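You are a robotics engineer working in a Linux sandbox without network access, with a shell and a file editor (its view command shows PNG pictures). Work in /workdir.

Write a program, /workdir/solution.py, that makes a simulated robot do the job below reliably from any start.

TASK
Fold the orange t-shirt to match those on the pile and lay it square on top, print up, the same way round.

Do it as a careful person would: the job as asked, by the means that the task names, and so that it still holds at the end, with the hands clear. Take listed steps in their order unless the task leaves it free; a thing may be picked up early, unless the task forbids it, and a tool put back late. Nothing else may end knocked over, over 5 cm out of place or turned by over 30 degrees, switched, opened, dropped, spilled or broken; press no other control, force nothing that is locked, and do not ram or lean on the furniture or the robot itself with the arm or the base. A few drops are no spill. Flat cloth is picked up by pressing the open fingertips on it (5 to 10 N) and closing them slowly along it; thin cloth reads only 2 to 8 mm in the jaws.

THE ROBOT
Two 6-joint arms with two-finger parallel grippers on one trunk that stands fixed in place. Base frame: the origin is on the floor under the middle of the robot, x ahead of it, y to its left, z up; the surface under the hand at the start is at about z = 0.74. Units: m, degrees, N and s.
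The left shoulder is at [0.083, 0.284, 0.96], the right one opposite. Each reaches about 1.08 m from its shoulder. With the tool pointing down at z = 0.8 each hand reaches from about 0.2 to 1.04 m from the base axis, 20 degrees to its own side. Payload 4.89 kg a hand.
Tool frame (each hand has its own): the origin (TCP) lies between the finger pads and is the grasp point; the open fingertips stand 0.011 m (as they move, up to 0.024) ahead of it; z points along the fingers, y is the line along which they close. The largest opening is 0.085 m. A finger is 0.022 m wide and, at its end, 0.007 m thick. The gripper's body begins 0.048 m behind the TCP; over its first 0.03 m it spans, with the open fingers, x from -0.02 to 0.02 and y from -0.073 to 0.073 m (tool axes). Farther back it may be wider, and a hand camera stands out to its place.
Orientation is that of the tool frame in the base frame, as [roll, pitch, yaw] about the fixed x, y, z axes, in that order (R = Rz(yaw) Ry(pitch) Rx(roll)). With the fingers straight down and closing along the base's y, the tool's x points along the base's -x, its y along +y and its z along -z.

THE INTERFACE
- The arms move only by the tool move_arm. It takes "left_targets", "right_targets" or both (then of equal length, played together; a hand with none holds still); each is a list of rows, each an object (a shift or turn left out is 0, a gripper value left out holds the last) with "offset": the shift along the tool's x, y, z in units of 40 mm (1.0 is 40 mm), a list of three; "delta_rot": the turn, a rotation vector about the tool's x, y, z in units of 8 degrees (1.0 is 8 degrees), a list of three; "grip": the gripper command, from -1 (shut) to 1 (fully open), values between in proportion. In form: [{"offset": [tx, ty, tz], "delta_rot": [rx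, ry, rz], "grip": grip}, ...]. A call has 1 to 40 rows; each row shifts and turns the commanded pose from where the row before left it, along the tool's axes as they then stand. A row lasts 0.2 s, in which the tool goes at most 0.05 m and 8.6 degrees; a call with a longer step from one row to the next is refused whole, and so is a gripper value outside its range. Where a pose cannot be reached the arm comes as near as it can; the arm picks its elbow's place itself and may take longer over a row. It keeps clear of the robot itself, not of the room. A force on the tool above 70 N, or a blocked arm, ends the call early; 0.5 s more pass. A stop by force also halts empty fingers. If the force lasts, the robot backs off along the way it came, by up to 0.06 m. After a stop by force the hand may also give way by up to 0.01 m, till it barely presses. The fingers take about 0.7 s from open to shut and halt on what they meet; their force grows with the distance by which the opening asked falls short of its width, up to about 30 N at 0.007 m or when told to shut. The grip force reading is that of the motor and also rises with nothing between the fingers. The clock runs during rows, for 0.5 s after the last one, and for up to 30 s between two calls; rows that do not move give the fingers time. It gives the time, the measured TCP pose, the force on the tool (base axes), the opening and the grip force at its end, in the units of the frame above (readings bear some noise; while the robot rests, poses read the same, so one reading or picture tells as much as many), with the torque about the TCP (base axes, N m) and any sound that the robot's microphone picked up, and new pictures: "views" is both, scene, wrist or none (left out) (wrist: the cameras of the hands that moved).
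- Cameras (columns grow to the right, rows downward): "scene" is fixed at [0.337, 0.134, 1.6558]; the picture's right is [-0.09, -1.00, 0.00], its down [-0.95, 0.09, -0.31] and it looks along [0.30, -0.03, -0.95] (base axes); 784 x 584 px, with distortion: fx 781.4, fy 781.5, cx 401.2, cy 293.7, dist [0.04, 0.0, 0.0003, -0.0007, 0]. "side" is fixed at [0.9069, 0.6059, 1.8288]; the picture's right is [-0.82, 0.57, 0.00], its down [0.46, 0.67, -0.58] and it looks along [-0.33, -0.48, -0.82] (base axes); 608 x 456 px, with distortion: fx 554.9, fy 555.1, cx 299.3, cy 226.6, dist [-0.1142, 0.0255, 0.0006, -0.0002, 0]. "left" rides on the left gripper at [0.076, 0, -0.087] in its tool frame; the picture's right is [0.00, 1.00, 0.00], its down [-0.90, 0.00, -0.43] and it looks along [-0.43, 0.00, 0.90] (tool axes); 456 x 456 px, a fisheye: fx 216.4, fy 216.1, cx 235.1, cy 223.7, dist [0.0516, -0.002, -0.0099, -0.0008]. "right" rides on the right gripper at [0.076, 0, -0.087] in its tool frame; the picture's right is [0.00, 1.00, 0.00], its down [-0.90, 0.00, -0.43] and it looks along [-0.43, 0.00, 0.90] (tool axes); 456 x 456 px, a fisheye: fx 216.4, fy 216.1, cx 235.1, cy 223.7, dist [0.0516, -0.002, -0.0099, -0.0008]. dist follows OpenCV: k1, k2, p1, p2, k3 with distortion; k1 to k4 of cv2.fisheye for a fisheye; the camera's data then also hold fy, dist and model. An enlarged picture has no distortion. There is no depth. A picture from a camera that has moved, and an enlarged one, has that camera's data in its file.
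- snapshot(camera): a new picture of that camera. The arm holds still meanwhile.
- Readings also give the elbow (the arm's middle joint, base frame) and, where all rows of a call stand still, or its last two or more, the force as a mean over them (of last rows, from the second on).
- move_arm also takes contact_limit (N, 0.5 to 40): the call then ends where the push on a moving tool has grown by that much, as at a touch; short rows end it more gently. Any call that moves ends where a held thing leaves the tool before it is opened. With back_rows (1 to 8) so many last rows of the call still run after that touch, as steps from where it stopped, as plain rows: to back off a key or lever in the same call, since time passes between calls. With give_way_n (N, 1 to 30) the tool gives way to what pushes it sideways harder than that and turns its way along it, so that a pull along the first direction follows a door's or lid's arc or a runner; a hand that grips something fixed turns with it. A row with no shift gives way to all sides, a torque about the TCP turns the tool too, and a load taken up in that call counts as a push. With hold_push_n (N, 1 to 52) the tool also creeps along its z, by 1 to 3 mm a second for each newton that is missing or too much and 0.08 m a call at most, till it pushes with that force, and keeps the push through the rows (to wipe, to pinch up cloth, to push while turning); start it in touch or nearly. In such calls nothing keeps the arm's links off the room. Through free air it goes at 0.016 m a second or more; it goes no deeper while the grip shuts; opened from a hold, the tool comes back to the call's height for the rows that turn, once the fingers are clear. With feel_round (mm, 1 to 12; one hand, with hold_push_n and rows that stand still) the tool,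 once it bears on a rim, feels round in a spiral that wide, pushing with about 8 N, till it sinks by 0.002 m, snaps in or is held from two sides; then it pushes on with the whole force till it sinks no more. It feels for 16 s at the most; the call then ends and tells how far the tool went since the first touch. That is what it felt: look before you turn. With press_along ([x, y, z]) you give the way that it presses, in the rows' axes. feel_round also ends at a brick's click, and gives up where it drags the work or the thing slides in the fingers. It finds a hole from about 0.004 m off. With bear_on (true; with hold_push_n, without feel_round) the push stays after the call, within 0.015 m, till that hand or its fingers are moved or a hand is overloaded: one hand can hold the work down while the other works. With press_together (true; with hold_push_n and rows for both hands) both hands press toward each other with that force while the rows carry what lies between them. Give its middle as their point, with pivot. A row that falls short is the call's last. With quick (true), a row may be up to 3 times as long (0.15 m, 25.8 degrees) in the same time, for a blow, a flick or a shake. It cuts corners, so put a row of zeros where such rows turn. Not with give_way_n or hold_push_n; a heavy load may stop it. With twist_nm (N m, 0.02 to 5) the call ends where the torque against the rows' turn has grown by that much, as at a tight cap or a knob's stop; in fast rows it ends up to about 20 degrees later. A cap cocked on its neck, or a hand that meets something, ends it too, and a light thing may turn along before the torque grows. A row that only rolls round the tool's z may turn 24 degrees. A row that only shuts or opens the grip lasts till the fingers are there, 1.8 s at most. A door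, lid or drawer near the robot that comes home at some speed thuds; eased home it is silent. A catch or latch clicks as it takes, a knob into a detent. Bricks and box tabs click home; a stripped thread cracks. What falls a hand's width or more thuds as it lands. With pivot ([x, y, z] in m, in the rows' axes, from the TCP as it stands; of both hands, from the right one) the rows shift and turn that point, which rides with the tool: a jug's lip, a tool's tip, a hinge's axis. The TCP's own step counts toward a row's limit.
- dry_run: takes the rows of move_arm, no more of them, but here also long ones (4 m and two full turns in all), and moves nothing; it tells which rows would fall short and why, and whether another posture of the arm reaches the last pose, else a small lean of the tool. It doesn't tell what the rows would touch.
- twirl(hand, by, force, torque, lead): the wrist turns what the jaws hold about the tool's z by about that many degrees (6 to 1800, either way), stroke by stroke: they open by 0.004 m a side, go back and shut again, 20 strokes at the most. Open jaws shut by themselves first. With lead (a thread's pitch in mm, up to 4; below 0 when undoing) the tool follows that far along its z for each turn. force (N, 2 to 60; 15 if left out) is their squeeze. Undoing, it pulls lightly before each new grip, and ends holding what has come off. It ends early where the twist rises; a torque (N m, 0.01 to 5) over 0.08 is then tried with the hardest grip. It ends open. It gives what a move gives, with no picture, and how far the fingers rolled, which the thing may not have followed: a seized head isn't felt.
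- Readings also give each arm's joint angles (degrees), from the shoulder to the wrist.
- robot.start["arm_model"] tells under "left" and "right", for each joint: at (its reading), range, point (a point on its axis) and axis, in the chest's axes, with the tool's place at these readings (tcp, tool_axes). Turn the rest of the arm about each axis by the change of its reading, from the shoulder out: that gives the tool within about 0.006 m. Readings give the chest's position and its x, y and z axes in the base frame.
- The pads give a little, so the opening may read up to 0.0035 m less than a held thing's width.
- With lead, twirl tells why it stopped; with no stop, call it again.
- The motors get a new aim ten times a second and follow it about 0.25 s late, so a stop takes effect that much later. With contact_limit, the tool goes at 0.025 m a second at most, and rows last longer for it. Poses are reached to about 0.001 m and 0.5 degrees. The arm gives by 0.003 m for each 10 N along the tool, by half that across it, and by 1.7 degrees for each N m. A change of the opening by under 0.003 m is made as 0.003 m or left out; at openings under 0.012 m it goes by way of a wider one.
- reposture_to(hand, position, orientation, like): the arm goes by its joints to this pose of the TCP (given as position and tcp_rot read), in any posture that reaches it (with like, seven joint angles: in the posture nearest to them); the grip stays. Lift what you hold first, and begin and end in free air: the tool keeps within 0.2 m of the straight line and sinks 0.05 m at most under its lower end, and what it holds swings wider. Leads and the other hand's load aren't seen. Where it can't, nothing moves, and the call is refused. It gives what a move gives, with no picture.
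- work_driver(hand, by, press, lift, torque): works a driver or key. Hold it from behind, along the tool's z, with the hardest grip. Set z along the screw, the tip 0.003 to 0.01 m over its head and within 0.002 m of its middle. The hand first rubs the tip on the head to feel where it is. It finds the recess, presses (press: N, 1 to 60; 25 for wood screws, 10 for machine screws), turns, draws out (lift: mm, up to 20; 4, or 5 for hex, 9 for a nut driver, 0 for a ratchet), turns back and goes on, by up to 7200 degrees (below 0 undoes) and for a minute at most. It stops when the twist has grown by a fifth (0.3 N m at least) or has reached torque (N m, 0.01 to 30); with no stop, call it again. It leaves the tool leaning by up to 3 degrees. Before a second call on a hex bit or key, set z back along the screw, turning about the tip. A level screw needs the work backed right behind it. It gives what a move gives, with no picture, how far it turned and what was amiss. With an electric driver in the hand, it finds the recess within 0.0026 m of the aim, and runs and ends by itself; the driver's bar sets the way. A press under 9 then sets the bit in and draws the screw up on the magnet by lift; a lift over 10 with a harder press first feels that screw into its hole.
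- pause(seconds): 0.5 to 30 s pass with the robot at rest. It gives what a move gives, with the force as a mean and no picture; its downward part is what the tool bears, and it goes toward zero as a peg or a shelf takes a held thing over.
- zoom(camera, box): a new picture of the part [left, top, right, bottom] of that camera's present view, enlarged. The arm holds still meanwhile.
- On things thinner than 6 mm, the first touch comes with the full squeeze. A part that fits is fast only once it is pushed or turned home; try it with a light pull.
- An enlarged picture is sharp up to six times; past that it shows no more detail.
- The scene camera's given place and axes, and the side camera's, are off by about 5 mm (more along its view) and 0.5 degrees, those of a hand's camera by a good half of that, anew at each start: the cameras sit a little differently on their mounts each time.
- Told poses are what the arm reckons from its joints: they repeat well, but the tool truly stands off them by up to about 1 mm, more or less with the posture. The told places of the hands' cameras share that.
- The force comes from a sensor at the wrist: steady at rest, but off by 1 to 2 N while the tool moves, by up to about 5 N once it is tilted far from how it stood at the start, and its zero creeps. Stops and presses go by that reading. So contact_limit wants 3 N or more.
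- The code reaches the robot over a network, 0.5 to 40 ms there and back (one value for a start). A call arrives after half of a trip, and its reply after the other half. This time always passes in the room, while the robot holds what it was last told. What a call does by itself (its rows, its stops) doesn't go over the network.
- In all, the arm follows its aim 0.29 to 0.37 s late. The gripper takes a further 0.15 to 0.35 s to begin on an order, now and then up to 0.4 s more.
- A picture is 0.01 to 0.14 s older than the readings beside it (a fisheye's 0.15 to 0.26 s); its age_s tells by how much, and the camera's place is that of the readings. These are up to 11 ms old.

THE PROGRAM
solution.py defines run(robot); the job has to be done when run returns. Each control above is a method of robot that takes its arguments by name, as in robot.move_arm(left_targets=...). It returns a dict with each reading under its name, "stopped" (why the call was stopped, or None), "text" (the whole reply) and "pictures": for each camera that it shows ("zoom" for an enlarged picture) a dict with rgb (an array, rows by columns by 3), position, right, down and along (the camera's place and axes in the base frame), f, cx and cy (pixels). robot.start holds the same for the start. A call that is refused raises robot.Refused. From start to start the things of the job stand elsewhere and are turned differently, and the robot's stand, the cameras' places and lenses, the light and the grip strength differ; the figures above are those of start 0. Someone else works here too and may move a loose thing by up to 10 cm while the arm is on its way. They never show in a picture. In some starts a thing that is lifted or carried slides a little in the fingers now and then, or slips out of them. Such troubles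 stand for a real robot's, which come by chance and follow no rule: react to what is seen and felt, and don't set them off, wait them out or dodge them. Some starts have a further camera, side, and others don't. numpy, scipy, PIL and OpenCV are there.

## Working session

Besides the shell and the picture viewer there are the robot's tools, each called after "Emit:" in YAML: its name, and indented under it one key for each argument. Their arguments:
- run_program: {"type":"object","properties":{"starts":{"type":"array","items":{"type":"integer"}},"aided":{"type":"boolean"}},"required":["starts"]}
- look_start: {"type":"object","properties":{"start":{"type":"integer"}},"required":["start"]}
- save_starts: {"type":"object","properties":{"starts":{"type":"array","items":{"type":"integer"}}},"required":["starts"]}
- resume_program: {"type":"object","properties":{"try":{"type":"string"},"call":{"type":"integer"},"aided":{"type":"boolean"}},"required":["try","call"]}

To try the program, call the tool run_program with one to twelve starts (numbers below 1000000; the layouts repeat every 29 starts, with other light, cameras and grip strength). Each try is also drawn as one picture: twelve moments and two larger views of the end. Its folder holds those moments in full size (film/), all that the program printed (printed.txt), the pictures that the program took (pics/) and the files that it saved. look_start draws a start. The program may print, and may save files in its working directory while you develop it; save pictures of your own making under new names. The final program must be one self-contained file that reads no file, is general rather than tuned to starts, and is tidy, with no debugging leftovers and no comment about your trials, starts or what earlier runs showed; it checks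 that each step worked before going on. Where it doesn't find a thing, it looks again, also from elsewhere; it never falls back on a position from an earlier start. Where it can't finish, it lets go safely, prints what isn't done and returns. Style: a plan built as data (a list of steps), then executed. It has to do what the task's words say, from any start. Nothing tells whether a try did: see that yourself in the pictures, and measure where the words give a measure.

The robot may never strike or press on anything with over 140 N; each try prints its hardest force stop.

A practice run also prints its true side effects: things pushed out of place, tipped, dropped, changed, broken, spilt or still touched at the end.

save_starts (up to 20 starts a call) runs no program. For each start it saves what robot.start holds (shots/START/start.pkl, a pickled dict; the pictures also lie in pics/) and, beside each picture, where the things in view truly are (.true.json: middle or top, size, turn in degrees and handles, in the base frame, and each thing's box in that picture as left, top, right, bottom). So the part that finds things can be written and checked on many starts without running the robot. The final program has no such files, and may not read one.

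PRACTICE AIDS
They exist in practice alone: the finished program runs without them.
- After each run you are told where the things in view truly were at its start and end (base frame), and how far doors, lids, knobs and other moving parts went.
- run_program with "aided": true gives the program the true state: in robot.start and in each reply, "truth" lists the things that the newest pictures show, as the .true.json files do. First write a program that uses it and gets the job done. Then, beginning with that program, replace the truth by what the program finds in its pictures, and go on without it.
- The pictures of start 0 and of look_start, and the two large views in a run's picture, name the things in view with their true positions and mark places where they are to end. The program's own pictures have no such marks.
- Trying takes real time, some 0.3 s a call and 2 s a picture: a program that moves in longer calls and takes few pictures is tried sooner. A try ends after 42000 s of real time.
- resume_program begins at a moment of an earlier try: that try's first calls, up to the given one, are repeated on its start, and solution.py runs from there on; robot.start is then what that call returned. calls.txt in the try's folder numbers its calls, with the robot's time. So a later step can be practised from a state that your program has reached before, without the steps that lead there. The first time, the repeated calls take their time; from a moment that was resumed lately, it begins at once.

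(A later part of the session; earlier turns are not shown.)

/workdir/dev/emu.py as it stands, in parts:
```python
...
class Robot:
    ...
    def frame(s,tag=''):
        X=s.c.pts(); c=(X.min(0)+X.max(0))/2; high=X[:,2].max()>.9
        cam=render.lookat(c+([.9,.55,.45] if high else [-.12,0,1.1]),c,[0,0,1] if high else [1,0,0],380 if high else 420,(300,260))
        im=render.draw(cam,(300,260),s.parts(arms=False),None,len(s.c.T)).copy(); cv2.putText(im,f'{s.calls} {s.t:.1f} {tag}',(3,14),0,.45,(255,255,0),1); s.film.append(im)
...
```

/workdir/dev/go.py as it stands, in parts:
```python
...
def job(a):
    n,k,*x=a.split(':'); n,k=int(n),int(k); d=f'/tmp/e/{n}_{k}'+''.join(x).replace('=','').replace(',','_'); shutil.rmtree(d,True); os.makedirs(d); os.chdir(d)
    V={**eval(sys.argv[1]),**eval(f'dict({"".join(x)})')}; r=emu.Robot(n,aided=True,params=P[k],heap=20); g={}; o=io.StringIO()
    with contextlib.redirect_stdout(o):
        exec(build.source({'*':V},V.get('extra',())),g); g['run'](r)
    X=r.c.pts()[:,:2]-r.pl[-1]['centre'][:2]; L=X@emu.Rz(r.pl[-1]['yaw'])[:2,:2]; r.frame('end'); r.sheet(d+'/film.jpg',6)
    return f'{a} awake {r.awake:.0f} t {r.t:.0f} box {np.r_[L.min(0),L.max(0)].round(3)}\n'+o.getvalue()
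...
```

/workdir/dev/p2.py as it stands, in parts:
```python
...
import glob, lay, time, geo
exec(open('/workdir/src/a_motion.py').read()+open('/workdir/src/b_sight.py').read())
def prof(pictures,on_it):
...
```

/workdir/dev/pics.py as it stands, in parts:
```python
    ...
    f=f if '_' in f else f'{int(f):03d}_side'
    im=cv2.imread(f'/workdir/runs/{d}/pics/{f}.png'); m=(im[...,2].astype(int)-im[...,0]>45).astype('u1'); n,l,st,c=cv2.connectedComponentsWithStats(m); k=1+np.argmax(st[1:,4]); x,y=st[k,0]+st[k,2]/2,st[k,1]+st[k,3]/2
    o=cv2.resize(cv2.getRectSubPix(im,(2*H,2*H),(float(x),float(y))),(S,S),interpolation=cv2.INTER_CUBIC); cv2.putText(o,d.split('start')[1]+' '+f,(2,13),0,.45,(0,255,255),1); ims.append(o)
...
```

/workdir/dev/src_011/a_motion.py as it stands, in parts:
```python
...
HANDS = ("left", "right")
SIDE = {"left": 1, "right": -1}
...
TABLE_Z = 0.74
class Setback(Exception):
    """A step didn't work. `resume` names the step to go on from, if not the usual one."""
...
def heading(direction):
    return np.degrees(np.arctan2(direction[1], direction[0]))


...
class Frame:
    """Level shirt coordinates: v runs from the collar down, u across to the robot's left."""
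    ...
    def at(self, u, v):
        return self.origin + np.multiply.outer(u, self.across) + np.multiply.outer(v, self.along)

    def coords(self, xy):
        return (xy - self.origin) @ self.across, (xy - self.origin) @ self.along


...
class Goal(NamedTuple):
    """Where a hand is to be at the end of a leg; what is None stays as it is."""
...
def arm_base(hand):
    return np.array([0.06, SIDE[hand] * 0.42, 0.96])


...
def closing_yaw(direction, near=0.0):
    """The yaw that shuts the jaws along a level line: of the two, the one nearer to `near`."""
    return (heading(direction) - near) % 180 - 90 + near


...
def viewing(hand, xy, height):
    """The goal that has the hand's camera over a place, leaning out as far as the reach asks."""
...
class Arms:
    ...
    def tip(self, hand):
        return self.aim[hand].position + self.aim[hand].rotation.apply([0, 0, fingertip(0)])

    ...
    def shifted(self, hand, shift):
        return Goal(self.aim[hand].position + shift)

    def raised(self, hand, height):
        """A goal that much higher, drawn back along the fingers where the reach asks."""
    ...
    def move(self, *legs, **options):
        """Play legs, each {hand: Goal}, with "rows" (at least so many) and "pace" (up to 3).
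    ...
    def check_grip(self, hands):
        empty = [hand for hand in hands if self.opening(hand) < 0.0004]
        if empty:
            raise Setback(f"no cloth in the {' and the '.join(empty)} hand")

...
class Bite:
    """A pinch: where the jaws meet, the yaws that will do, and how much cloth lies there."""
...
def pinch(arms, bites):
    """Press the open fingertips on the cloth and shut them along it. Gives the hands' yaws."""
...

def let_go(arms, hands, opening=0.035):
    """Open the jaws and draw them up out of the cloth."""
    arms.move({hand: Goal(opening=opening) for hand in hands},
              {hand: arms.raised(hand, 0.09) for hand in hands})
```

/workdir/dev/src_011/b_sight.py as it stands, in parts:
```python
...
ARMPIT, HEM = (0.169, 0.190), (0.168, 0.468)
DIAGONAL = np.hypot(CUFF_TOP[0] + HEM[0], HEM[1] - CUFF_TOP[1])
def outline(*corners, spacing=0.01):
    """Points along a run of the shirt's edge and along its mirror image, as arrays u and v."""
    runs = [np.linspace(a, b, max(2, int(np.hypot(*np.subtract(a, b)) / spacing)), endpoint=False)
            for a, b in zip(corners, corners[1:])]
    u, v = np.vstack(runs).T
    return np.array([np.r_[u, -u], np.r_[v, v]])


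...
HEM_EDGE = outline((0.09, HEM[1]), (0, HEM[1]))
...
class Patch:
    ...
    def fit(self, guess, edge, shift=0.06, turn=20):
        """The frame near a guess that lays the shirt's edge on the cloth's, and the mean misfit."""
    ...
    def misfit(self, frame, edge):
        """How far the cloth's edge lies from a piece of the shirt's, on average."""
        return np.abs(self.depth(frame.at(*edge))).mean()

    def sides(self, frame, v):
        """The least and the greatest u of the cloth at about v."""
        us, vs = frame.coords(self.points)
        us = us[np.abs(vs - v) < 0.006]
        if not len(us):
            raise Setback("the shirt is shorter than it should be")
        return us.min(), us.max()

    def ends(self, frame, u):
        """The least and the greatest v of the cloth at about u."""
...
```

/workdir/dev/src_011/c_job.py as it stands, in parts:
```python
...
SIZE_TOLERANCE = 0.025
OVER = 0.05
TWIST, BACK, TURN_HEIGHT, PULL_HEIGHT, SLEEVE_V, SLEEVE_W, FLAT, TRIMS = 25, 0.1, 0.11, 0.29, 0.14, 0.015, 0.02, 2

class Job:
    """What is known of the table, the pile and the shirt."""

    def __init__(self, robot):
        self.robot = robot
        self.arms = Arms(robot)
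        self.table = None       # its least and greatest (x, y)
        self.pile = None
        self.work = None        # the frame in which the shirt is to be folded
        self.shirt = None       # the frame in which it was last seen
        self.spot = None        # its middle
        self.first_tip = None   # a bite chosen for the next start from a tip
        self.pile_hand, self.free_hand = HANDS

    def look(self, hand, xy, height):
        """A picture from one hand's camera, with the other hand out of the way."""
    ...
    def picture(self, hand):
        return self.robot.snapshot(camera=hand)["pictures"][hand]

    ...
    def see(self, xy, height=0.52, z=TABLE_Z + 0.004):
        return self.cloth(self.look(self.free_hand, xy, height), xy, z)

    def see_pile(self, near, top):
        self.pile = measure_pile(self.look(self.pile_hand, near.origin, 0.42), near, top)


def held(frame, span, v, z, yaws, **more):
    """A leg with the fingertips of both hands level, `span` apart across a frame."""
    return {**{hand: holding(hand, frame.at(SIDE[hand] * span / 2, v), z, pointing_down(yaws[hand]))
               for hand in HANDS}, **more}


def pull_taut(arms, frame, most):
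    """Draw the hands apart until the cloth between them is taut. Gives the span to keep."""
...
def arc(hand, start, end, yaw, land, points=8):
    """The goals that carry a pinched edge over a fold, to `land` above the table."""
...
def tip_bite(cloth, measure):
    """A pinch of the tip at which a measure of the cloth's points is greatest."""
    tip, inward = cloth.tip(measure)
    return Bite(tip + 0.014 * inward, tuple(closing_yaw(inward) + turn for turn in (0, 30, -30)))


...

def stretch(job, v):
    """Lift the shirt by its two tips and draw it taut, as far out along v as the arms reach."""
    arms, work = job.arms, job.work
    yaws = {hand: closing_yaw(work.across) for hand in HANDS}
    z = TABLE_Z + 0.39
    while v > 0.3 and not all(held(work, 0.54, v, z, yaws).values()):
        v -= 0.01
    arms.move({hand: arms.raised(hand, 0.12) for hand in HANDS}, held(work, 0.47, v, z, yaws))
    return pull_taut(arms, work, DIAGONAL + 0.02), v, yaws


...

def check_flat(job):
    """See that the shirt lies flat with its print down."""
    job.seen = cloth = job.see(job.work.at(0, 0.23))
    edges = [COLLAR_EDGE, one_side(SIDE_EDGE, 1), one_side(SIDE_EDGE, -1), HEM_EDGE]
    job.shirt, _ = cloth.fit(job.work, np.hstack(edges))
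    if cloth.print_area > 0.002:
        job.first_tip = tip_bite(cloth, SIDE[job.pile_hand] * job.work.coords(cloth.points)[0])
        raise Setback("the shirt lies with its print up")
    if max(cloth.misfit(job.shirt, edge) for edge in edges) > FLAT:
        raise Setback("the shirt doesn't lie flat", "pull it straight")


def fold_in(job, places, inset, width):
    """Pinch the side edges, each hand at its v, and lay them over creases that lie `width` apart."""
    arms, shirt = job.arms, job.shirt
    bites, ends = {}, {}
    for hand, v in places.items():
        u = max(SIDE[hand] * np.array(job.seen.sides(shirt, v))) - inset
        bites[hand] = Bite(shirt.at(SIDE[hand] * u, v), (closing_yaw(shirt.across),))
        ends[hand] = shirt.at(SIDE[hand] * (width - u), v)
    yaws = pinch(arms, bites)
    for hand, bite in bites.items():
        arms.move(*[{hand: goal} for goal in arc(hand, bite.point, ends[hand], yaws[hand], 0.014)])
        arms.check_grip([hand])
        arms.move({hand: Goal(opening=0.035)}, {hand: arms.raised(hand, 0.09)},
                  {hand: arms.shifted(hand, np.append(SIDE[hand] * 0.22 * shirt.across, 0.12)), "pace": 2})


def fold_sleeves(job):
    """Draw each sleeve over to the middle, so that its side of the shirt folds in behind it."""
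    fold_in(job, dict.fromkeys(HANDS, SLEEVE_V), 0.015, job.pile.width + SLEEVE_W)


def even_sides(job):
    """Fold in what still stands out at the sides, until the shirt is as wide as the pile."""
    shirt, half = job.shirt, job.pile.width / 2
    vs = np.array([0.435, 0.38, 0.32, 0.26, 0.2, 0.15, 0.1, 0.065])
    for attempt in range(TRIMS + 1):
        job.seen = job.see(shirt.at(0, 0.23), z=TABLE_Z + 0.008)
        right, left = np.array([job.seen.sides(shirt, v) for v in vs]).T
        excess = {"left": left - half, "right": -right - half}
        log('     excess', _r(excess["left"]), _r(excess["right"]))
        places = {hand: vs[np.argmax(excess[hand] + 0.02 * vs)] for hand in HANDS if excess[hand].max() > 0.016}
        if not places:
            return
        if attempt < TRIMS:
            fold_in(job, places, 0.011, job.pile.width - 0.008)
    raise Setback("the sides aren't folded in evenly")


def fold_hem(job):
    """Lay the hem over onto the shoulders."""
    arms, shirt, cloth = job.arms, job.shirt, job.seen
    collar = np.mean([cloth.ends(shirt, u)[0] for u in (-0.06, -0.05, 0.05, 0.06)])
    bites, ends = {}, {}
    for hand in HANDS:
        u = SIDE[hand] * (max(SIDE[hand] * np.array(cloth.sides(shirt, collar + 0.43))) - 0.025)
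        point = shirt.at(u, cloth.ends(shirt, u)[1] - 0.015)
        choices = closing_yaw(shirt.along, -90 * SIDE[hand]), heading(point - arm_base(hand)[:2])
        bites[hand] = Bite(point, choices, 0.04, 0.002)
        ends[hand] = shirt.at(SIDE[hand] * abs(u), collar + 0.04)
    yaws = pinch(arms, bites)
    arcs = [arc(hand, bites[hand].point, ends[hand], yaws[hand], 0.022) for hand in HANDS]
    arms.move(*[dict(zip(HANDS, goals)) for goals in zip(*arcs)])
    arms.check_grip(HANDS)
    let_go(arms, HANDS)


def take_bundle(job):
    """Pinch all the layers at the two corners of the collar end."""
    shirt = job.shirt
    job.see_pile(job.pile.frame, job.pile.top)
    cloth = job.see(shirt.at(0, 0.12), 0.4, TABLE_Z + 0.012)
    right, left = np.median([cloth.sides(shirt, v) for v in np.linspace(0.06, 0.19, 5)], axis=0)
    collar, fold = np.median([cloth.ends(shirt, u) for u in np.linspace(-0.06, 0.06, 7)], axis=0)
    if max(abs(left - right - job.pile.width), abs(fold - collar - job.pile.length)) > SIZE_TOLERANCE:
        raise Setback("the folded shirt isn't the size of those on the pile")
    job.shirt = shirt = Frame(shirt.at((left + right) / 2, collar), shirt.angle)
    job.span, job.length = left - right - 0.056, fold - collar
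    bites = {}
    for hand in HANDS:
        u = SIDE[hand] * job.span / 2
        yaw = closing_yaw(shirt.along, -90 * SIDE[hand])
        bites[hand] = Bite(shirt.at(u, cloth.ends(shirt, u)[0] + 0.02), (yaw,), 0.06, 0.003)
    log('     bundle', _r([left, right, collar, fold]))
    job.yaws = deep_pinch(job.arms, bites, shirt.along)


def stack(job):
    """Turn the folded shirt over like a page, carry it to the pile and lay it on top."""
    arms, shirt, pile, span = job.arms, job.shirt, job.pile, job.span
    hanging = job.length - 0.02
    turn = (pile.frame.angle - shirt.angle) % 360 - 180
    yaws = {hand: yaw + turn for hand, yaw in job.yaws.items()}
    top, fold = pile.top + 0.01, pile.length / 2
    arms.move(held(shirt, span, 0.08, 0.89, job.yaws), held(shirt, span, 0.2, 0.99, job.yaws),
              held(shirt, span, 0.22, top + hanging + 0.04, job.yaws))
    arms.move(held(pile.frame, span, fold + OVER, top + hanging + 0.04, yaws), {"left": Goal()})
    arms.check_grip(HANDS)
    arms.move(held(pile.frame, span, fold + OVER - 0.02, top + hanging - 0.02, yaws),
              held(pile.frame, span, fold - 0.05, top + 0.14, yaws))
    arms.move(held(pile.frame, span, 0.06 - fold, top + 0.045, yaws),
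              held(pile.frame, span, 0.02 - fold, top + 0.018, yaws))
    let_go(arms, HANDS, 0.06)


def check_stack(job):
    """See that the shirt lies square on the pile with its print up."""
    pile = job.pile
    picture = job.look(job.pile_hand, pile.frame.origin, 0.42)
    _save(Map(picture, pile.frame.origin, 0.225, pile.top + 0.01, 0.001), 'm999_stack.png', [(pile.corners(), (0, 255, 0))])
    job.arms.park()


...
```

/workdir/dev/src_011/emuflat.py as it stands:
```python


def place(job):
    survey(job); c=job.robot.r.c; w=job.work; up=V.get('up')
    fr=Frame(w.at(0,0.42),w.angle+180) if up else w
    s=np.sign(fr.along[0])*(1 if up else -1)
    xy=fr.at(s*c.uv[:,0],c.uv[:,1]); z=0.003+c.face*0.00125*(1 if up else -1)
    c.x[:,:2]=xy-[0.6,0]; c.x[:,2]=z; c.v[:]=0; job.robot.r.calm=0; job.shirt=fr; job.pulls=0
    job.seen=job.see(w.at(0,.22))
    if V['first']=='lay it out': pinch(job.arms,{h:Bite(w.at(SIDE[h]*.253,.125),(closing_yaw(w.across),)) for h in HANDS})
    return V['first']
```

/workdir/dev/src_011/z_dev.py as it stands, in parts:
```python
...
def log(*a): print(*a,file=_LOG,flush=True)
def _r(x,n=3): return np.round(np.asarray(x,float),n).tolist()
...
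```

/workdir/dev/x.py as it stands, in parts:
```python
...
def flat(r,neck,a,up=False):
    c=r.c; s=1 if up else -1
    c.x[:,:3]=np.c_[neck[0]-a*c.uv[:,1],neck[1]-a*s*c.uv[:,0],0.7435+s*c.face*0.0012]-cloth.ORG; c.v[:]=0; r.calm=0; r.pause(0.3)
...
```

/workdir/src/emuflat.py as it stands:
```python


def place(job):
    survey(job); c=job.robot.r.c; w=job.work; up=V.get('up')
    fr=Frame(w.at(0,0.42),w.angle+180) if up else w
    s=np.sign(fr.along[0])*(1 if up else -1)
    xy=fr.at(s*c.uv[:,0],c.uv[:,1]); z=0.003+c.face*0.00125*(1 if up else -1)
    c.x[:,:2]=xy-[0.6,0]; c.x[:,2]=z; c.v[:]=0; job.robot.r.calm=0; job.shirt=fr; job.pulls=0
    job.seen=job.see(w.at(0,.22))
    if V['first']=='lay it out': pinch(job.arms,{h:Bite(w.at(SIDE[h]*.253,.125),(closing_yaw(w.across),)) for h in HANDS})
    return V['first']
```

View /workdir/view/a.jpg

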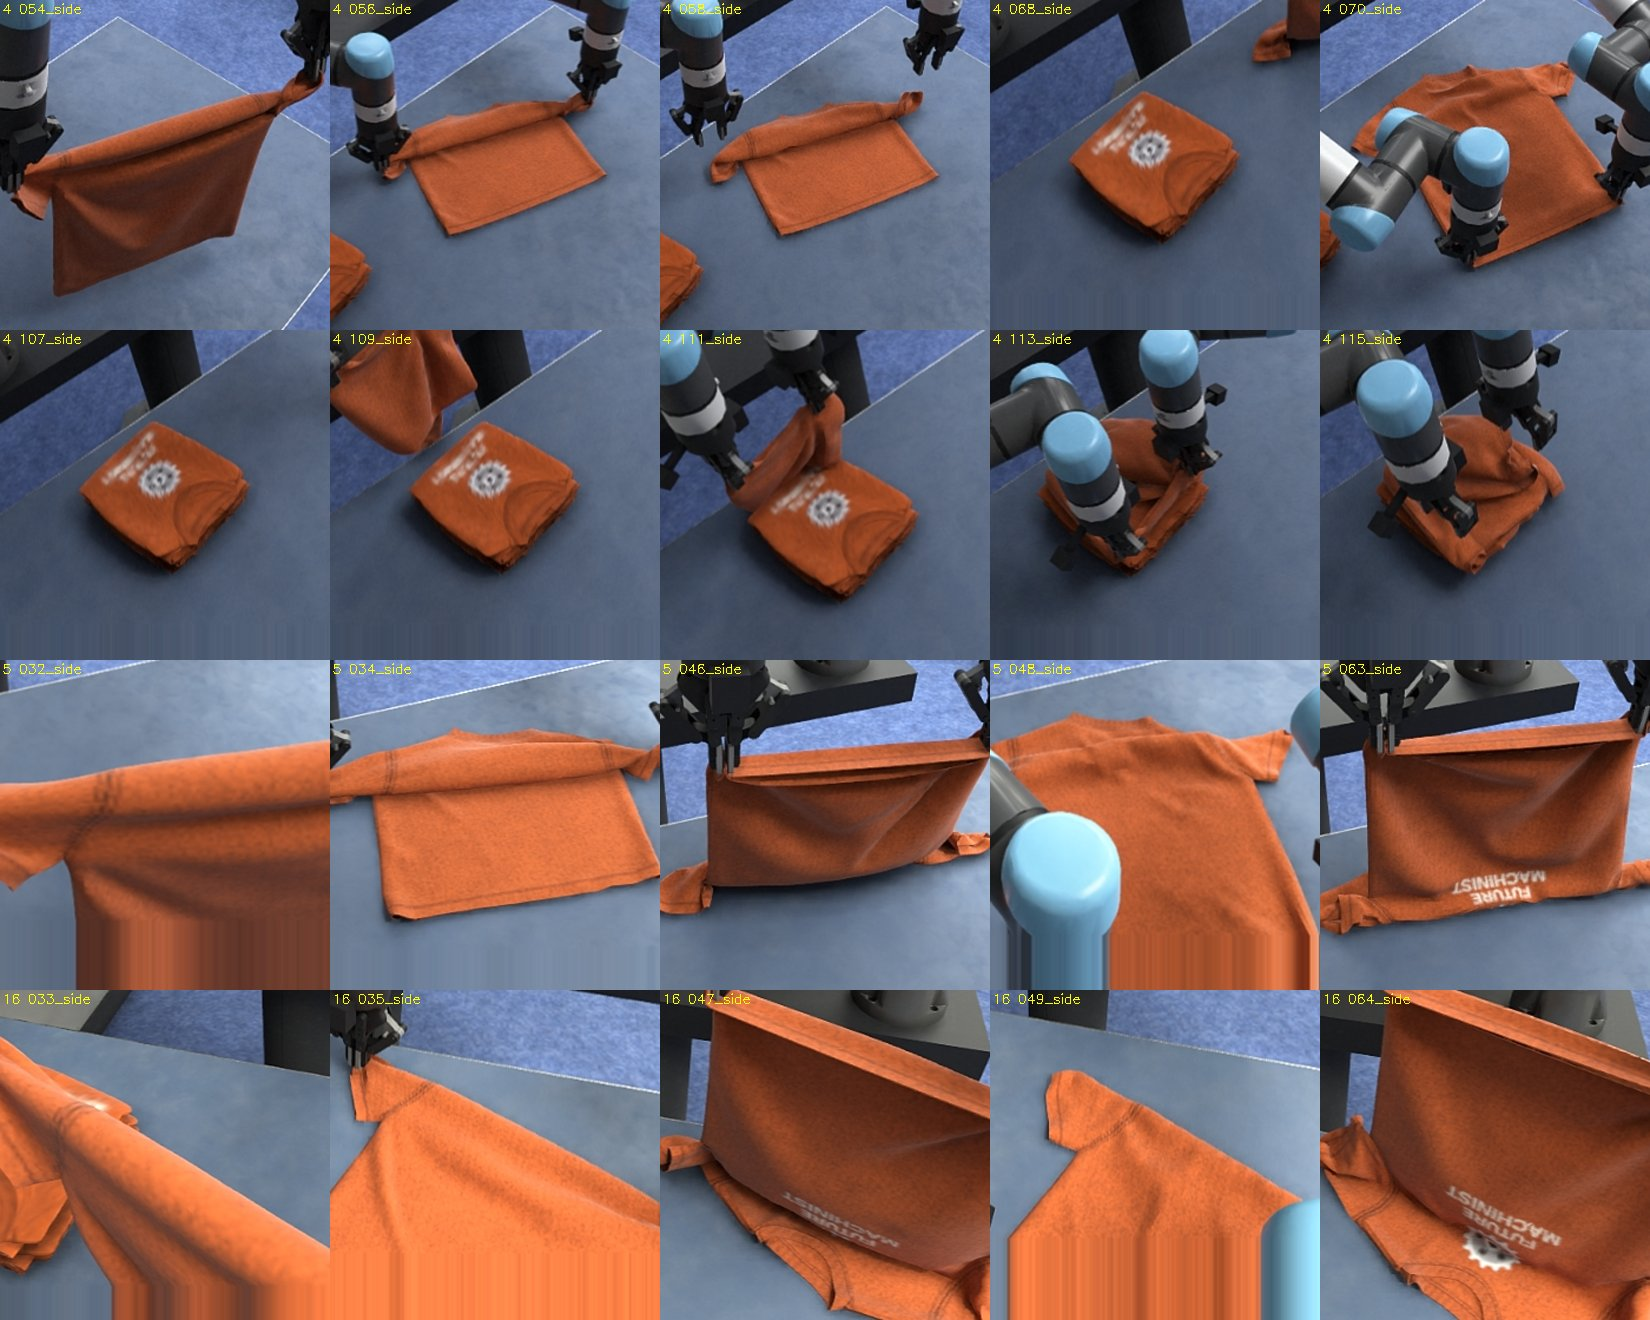

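```bash
cd /workdir && ls runs/011_start13/pics | grep png | tail -22 | tr '\n' ' '; python3 - <<'E'
import cv2,numpy as np
ims=[]
def add(d,f,box=None,S=420):
    im=cv2.imread(f'/workdir/runs/{d}/pics/{f}.png')
    if box: im=im[box[1]:box[3],box[0]:box[2]]
    else:
        h,w=im.shape[:2]; im=im[:,(w-h)//2:(w+h)//2]
    o=cv2.resize(im,(S,S),interpolation=cv2.INTER_CUBIC); cv2.putText(o,d[4:]+' '+f,(2,13),0,.45,(0,255,255),1); ims.append(o)
for d in ('011_start4','011_start13'):
    add(d,'101_left' if d.endswith('4') else '102_right',(130,40,330,240))
    for f in ('104_scene','105_scene','106_scene','106_left','106_right'): add(d,f)
ims+=[ims[0]*0]*(-len(ims)%4)
cv2.imwrite('view/a.jpg',np.vstack([np.hstack(ims[i:i+4]) for i in range(0,len(ims),4)]),[1,85])
E
```

```text
104_scene.png 105_scene.png 106_left.png 106_right.png 106_scene.png 107_side.png 108_left.png 108_right.png 108_scene.png 109_side.png 110_left.png 110_right.png 110_scene.png 111_side.png 112_left.png 112_right.png 112_scene.png 113_side.png 114_left.png 114_right.png 114_scene.png 115_side.png 
```

View /workdir/view/a.jpg

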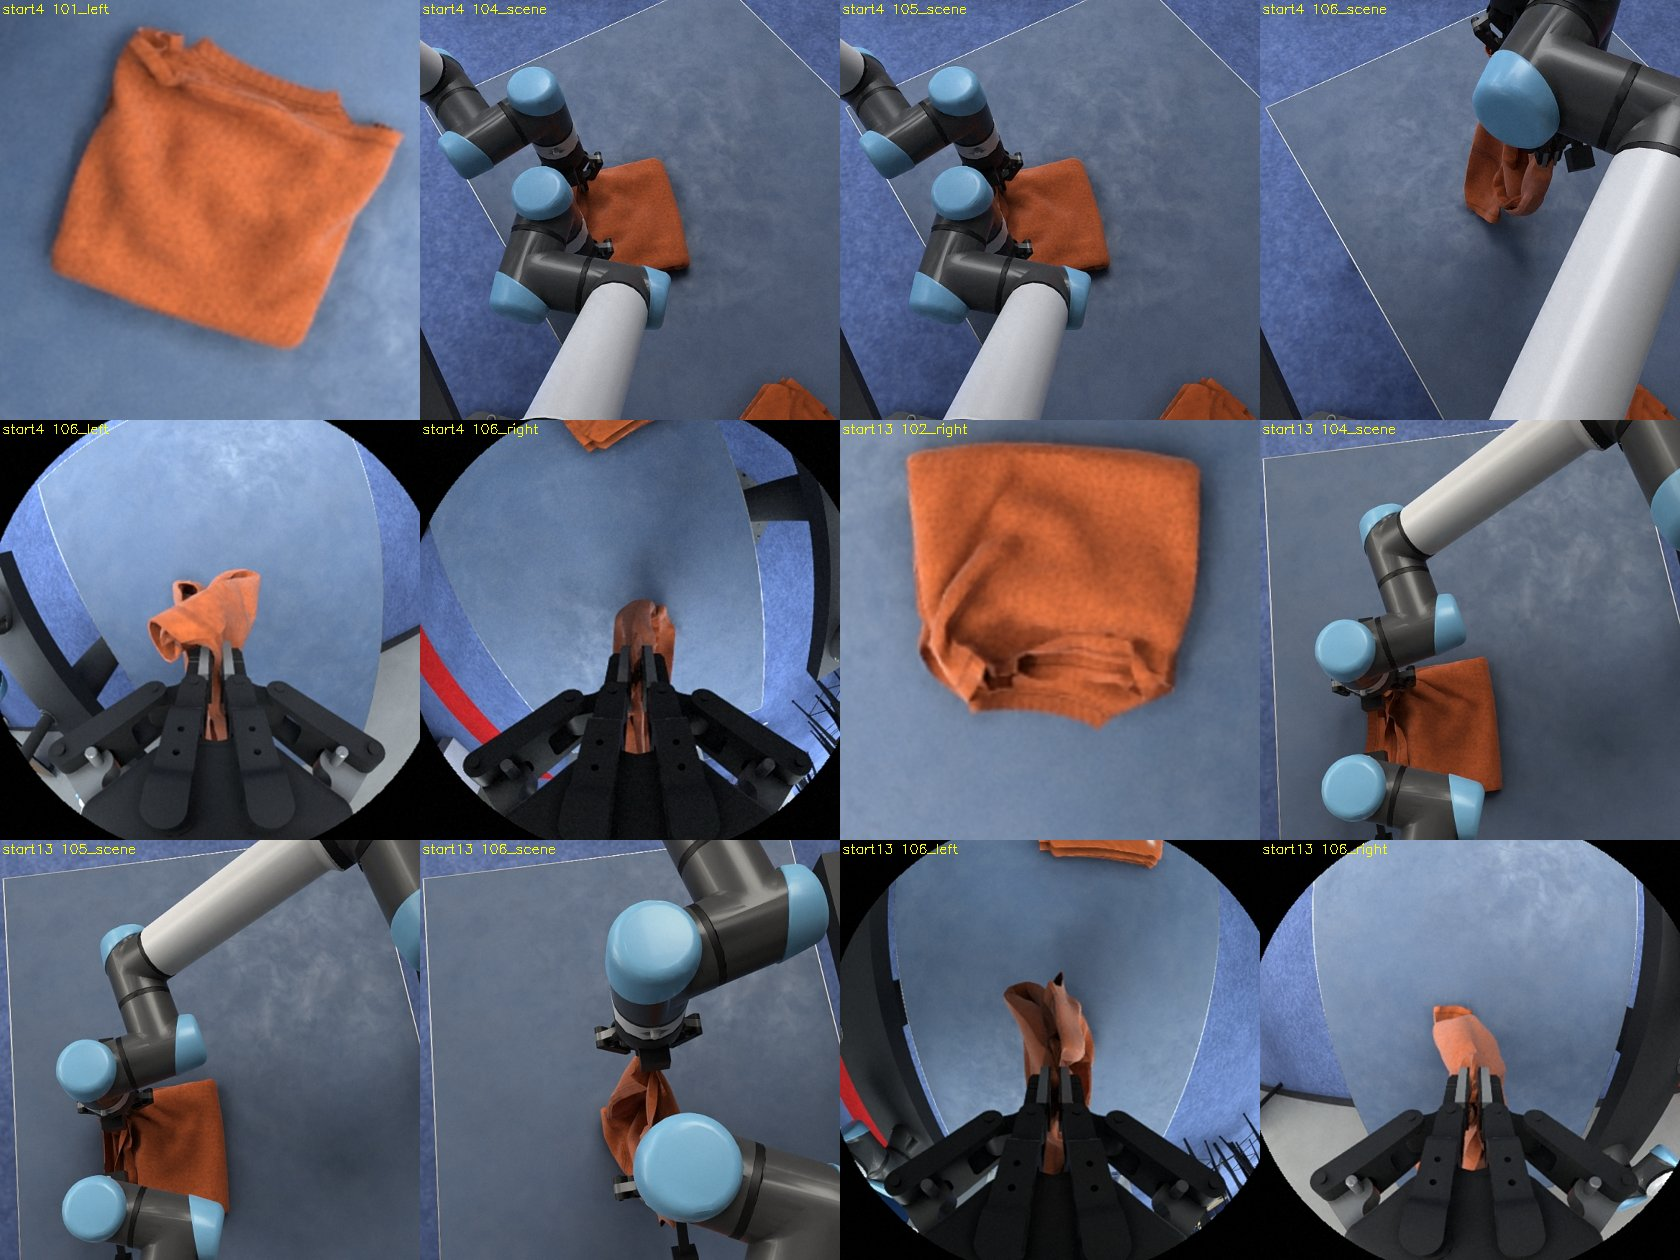

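```bash
cd /workdir && python3 - <<'E'
s=open('src/a_motion.py').read()
a=s.index('def let_go')
s=s[:a]+'''def let_go(arms, hands, onward=None):
    """Open the jaws and draw them up out of the cloth, first stroking the pinched edge down `onward`."""
    if onward is None:
        legs = [{hand: Goal(opening=0.035) for hand in hands}]
    else:
        legs = [{hand: Goal(opening=0.022) for hand in hands}, {hand: Goal() for hand in hands},
                {hand: arms.shifted(hand, np.append(0.04 * onward, 0.002)) for hand in hands}]
    arms.move(*legs)
    arms.move({hand: arms.raised(hand, 0.09)._replace(opening=0.035) for hand in hands})
'''
open('src/a_motion.py','w').write(s)

s=open('src/c_job.py').read()
a=s.index('def stretch(job'); b=s.index('def check_flat')
s=s[:a]+'''def stretch(job, v, twist):
    """Lift the shirt by its two tips and draw it taut, as far out along v as the arms reach."""
    arms, work = job.arms, job.work
    yaws = {job.pile_hand: closing_yaw(work.across), job.free_hand: closing_yaw(work.across) + twist}
    z = TABLE_Z + 0.39
    while v > 0.3 and not all(held(work, 0.54, v, z, yaws).values()):
        v -= 0.01
    arms.move({hand: arms.raised(hand, 0.12) for hand in HANDS}, held(work, 0.47, v, z, yaws))
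    return pull_taut(arms, work, DIAGONAL + 0.02), v, yaws


def spread(job):
    """Draw the stretched shirt down onto the table, and change the second hand to the next tip."""
    if DIRECT:
        return
    arms, work, hand = job.arms, job.work, job.pile_hand
    span, _, yaws = stretch(job, 0.05, 80)
    arms.move(*[held(work, span - slack, v, TABLE_Z + height, yaws)
                for v, height, slack in ((0.14, 0.305, 0), (0.39, 0.07, 0), (0.42, 0.016, 0.012))])
    arms.check_grip(HANDS)
    let_go(arms, [hand])
    middle = work.at(SIDE[hand] * 0.08, 0.24)
    arms.move({hand: viewing(hand, middle, 0.45), "pace": 2.5}, {hand: Goal()})
    cloth = job.cloth(job.picture(hand), middle)
    distances = np.linalg.norm(cloth.points - arms.tip(job.free_hand)[:2], axis=1)
    distances *= work.coords(cloth.points)[1] < 0.42 - 0.16
    if distances.max() < 0.42:
        raise Setback("the shirt hasn't come open")
    pinch(arms, {hand: tip_bite(cloth, distances)})


def lay_out(job):
    """Draw the stretched shirt down onto the table. Unless its hem lies open, take the next tip."""
    arms, work, hand = job.arms, job.work, job.pile_hand
    span, start, yaws = stretch(job, 0.45, HANG_TWIST)
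    path = ((start - 0.1, 0.305, 0), (0.1, 0.07, 0), (0.07, 0.016, 0.012))
    if BACK:
        path = ((start - 0.1, 0.305, 0), (0.122 - BACK, 0.11, 0), (0.122 - 0.3 * BACK, 0.06, 0), (0.122, 0.016, 0.012))
    arms.move(*[held(work, span - slack, v, TABLE_Z + height, yaws) for v, height, slack in path])
    arms.check_grip(HANDS)
    let_go(arms, [hand])
    middle = work.at(SIDE[hand] * 0.05, 0.24)
    arms.move({hand: viewing(hand, middle, 0.45), "pace": 2.5}, {hand: Goal()})
    job.seen = cloth = job.cloth(job.picture(hand), middle)
    if hem_corners(cloth, work):
        let_go(arms, [job.free_hand])
        return
    distances = np.linalg.norm(cloth.points - arms.tip(job.free_hand)[:2], axis=1)
    distances *= work.coords(cloth.points)[1] > 0.07 + 0.16
    job.relays += 1
    if distances.max() < 0.42 or job.relays % 3 == 0:
        raise Setback("the shirt hasn't come open")
    pinch(arms, {hand: tip_bite(cloth, distances)})
    return "lay it out"


def hem_corners(cloth, frame):
    """The hem's corners, if the hem lies open and about square across the frame."""
    edge = np.hstack([outline((HEM[0], HEM[1] - 0.09), HEM), HEM_EDGE])
    hem = np.percentile(frame.coords(cloth.points)[1], 98)
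    body, _ = cloth.fit(Frame(frame.at(0, hem - HEM[1]), frame.angle), edge)
    if cloth.misfit(body, edge) > 0.009:
        return None
    us, vs = body.coords(cloth.points)
    return {hand: cloth.tip((vs + SIDE[hand] * us) * (vs > HEM[1] - 0.06))[0] for hand in HANDS}


def pull_straight(job):
    """Lift the shirt by the hem's corners, so that its creases fall out, and draw it down flat."""
    arms, work, cloth = job.arms, job.work, job.seen
    corners = hem_corners(cloth, work)
    if not corners:
        raise Setback("the hem doesn't lie open")
    span = np.linalg.norm(corners["left"] - corners["right"])
    yaws = pinch(arms, {hand: Bite(corner - 0.012 * SIDE[hand] * work.across - 0.014 * work.along,
                                   (closing_yaw(work.across),)) for hand, corner in corners.items()})
    end = HEM[1] - 0.014
    height = 0.49 if job.pulls else PULL_HEIGHT
    job.pulls += 1
    top = end - height - 0.03
    path = ((top, height), (top + 0.09, height - 0.05), (end - 0.03, 0.07), (end, 0.014))
    legs = [held(work, span - 0.03, v, TABLE_Z + height, yaws) for v, height in path]
    arms.move(legs[0])
    arms.move(*legs[1:])
    arms.check_grip(HANDS)
    let_go(arms, HANDS)


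'''+s[b:]
s=s.replace('''    if max(cloth.misfit(job.shirt, edge) for edge in edges) > FLAT:''','''    if max(cloth.misfit(job.shirt, edge) for edge in edges) > FLAT and job.pulls < 2:''')
s=s.replace('''        self.pile_hand, self.free_hand = HANDS
''','''        self.pile_hand, self.free_hand = HANDS
        self.relays = self.pulls = 0
''')
s=s.replace('''        arms.move(*[{hand: goal} for goal in arc(hand, bite.point, ends[hand], yaws[hand], 0.014)])
        arms.check_grip([hand])
        arms.move({hand: Goal(opening=0.035)}, {hand: arms.raised(hand, 0.09)},
                  {hand: arms.shifted(hand, np.append(SIDE[hand] * 0.22 * shirt.across, 0.12)), "pace": 2})
''','''        arms.move(*[{hand: goal} for goal in arc(hand, bite.point, ends[hand], yaws[hand], land)])
        arms.check_grip([hand])
        let_go(arms, [hand], -SIDE[hand] * shirt.across if STROKE else None)
        arms.move({hand: arms.shifted(hand, np.append(SIDE[hand] * 0.26 * shirt.across, 0.03)), "pace": 2})
        land += rise
''').replace('def fold_in(job, places, inset, width):','def fold_in(job, places, inset, width, land, rise):')
s=s.replace('job.pile.width + SLEEVE_W)','job.pile.width + SLEEVE_W, 0.016, 0.008)').replace('job.pile.width - 0.008)','job.pile.width - 0.008, 0.016, 0)')
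s=s.replace('''    arms.move(*[dict(zip(HANDS, goals)) for goals in zip(*arcs)])
    arms.check_grip(HANDS)
    let_go(arms, HANDS)''','''    arms.move(*[dict(zip(HANDS, goals)) for goals in zip(*arcs)])
    arms.check_grip(HANDS)
    let_go(arms, HANDS, -shirt.along if STROKE else None)''')
s=s.replace('''    arms, shirt, cloth = job.arms, job.shirt, job.seen
    collar =''','''    if GRAB == "shop":
        return
    arms, shirt, cloth = job.arms, job.shirt, job.seen
    collar =''').replace('yaws[hand], 0.022) for hand','yaws[hand], 0.026) for hand')
a=s.index('def take_bundle'); b=s.index('def check_stack')
s=s[:a]+'''def take_bundle(job):
    """Pinch the two corners of the folded end."""
    shirt = job.shirt
    job.see_pile(job.pile.frame, job.pile.top)
    cloth = job.see(shirt.at(0, 0.12), 0.4, TABLE_Z + 0.012)
    right, left = np.median([cloth.sides(shirt, v) for v in np.linspace(0.06, 0.19, 5)], axis=0)
    collar, fold = np.median([cloth.ends(shirt, u) for u in np.linspace(-0.06, 0.06, 7)], axis=0)
    log('     bundle', _r([left, right, collar, fold]))
    job.shirt = shirt = Frame(shirt.at((left + right) / 2, collar), shirt.angle)
    job.span, job.length = left - right - 0.05, fold - collar
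    end, inset, opening, thickness = {"edge": (1, -0.015, 0.04, 0.005), "mid": (1, -0.028, 0.035, 0.006),
                                      "wide": (1, -0.016, 0.055, 0.005), "collar": (0, 0.052, 0.05, 0.006),
                                      "shop": (0, 0.018, 0.045, 0.002)}[GRAB]
    bites = {}
    for hand in HANDS:
        u = SIDE[hand] * job.span / 2
        yaw = closing_yaw(shirt.along, -90 * SIDE[hand])
        choices = yaw, heading(shirt.at(u, 0.24) - arm_base(hand)[:2])
        bites[hand] = Bite(shirt.at(u, cloth.ends(shirt, u)[end] + inset), choices, opening, thickness)
    job.yaws = pinch(job.arms, bites)
    job.inset = 0.015 if end else inset + 0.012


def stack(job):
    """Lift the folded shirt, carry it to the pile and draw it down on top, print up."""
    arms, shirt, pile, span = job.arms, job.shirt, job.pile, job.span
    hanging = job.length - job.inset
    turn = (pile.frame.angle - shirt.angle) % 360 - 180
    yaws = {hand: yaw + turn for hand, yaw in job.yaws.items()}
    top, half = pile.top + 0.01, pile.length / 2
    way = -1 if GRAB == "collar" else 1
    if GRAB == "shop":
        arms.move(held(shirt, span, 0.13, 0.9, job.yaws), held(shirt, span, 0.42, top + hanging + 0.04, job.yaws))
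        arms.move(held(pile.frame, span, 0.02 - half, top + hanging + 0.04, yaws), {"left": Goal()})
        arms.move(held(pile.frame, span, 0.05 - half, top + hanging - 0.02, yaws),
                  held(pile.frame, span, half + 0.01, top + 0.225, yaws))
        arms.move(held(pile.frame, span, half - 0.06, top + 0.175, yaws), held(pile.frame, span, 0.07 - half, top + 0.075, yaws),
                  held(pile.frame, span, 0.03 - half, top + 0.022, yaws))
        return let_go(arms, HANDS, -pile.frame.along)
    start, end = (job.inset, job.length) if way < 0 else (hanging, 0)
    arms.move(held(shirt, span, start + 0.3 * (end - start), 0.85, job.yaws),
              held(shirt, span, start + 0.9 * (end - start), 0.99, job.yaws),
              held(shirt, span, start + 0.9 * (end - start), top + hanging + 0.05, job.yaws))
    arms.move(held(pile.frame, span, way * (-half - OVER), top + hanging + 0.04, yaws), {"left": Goal()})
    arms.check_grip(HANDS)
    reach = pile.length - job.inset
    path = ((0.035, reach - 0.04), (0.11, reach - 0.105)), ((reach - 0.05, 0.06), (reach, 0.022))
    for part in path:
        arms.move(*[held(pile.frame, span, way * (x - half), top + z, yaws) for x, z in part])
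    let_go(arms, HANDS, way * pile.frame.along if STROKE else None)


'''+s[b:]
a=s.index('OVER = 0.05'); b=s.index('class Job')
s=s[:a]+'''OVER, DIRECT, HANG_TWIST, STROKE, GRAB = 0.02, True, -90, True, "edge"
TWIST, BACK, PULL_HEIGHT, SLEEVE_V, SLEEVE_W, FLAT, TRIMS = -55, 0, 0.48, 0.14, 0.015, 0.015, 2


'''+s[b:]
open('src/c_job.py','w').write(s)
s=open('src/emuflat.py').read().replace("; job.pulls=0",""); open('src/emuflat.py','w').write(s)
E
cat > dev/films.py <<'E'
import cv2,numpy as np,glob,sys
a=[cv2.imread(f) for f in sorted(glob.glob('/tmp/e/*/film.jpg'))]
H=max(x.shape[0] for x in a); a=[np.pad(x,((0,H-x.shape[0]),(0,0),(0,0))) for x in a]
im=np.hstack(a); k=min(1700/im.shape[1],1300/H); cv2.imwrite('/workdir/view/a.jpg',cv2.resize(im,None,fx=k,fy=k,interpolation=cv2.INTER_AREA))
E
rm -rf /tmp/e/*; time python3 dev/go.py "dict(setbacks=1,lenient=('evenly',))" 4:3 6:1:GRAB=\'shop\' 2>&1 | grep -v '^$' | cut -c1-150; python3 dev/films.py; grep -h -e excess -e bundle -e Trace -e Error /tmp/e/*/log.txt
```

```text
4:3 awake 67 t 90 box [-0.78  -0.105 -0.381  0.32 ]
Couldn't see that it lies flat: the shirt lies with its print up.
Couldn't lay it out: the shirt hasn't come open.
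Not done: lay it out, pull it straight, see that it lies flat, fold the sleeves in, even the sides, fold the hem up, take the folded shirt, lay it on 
6:1:GRAB='shop' awake 68 t 91 box [-0.632 -0.475 -0.161 -0.096]
Couldn't see that it lies flat: the shirt lies with its print up.
Couldn't lay it out: the shirt hasn't come open.
Not done: lay it out, pull it straight, see that it lies flat, fold the sleeves in, even the sides, fold the hem up, take the folded shirt, lay it on 
real	1m40.345s
user	3m13.882s
sys	0m0.388s
```

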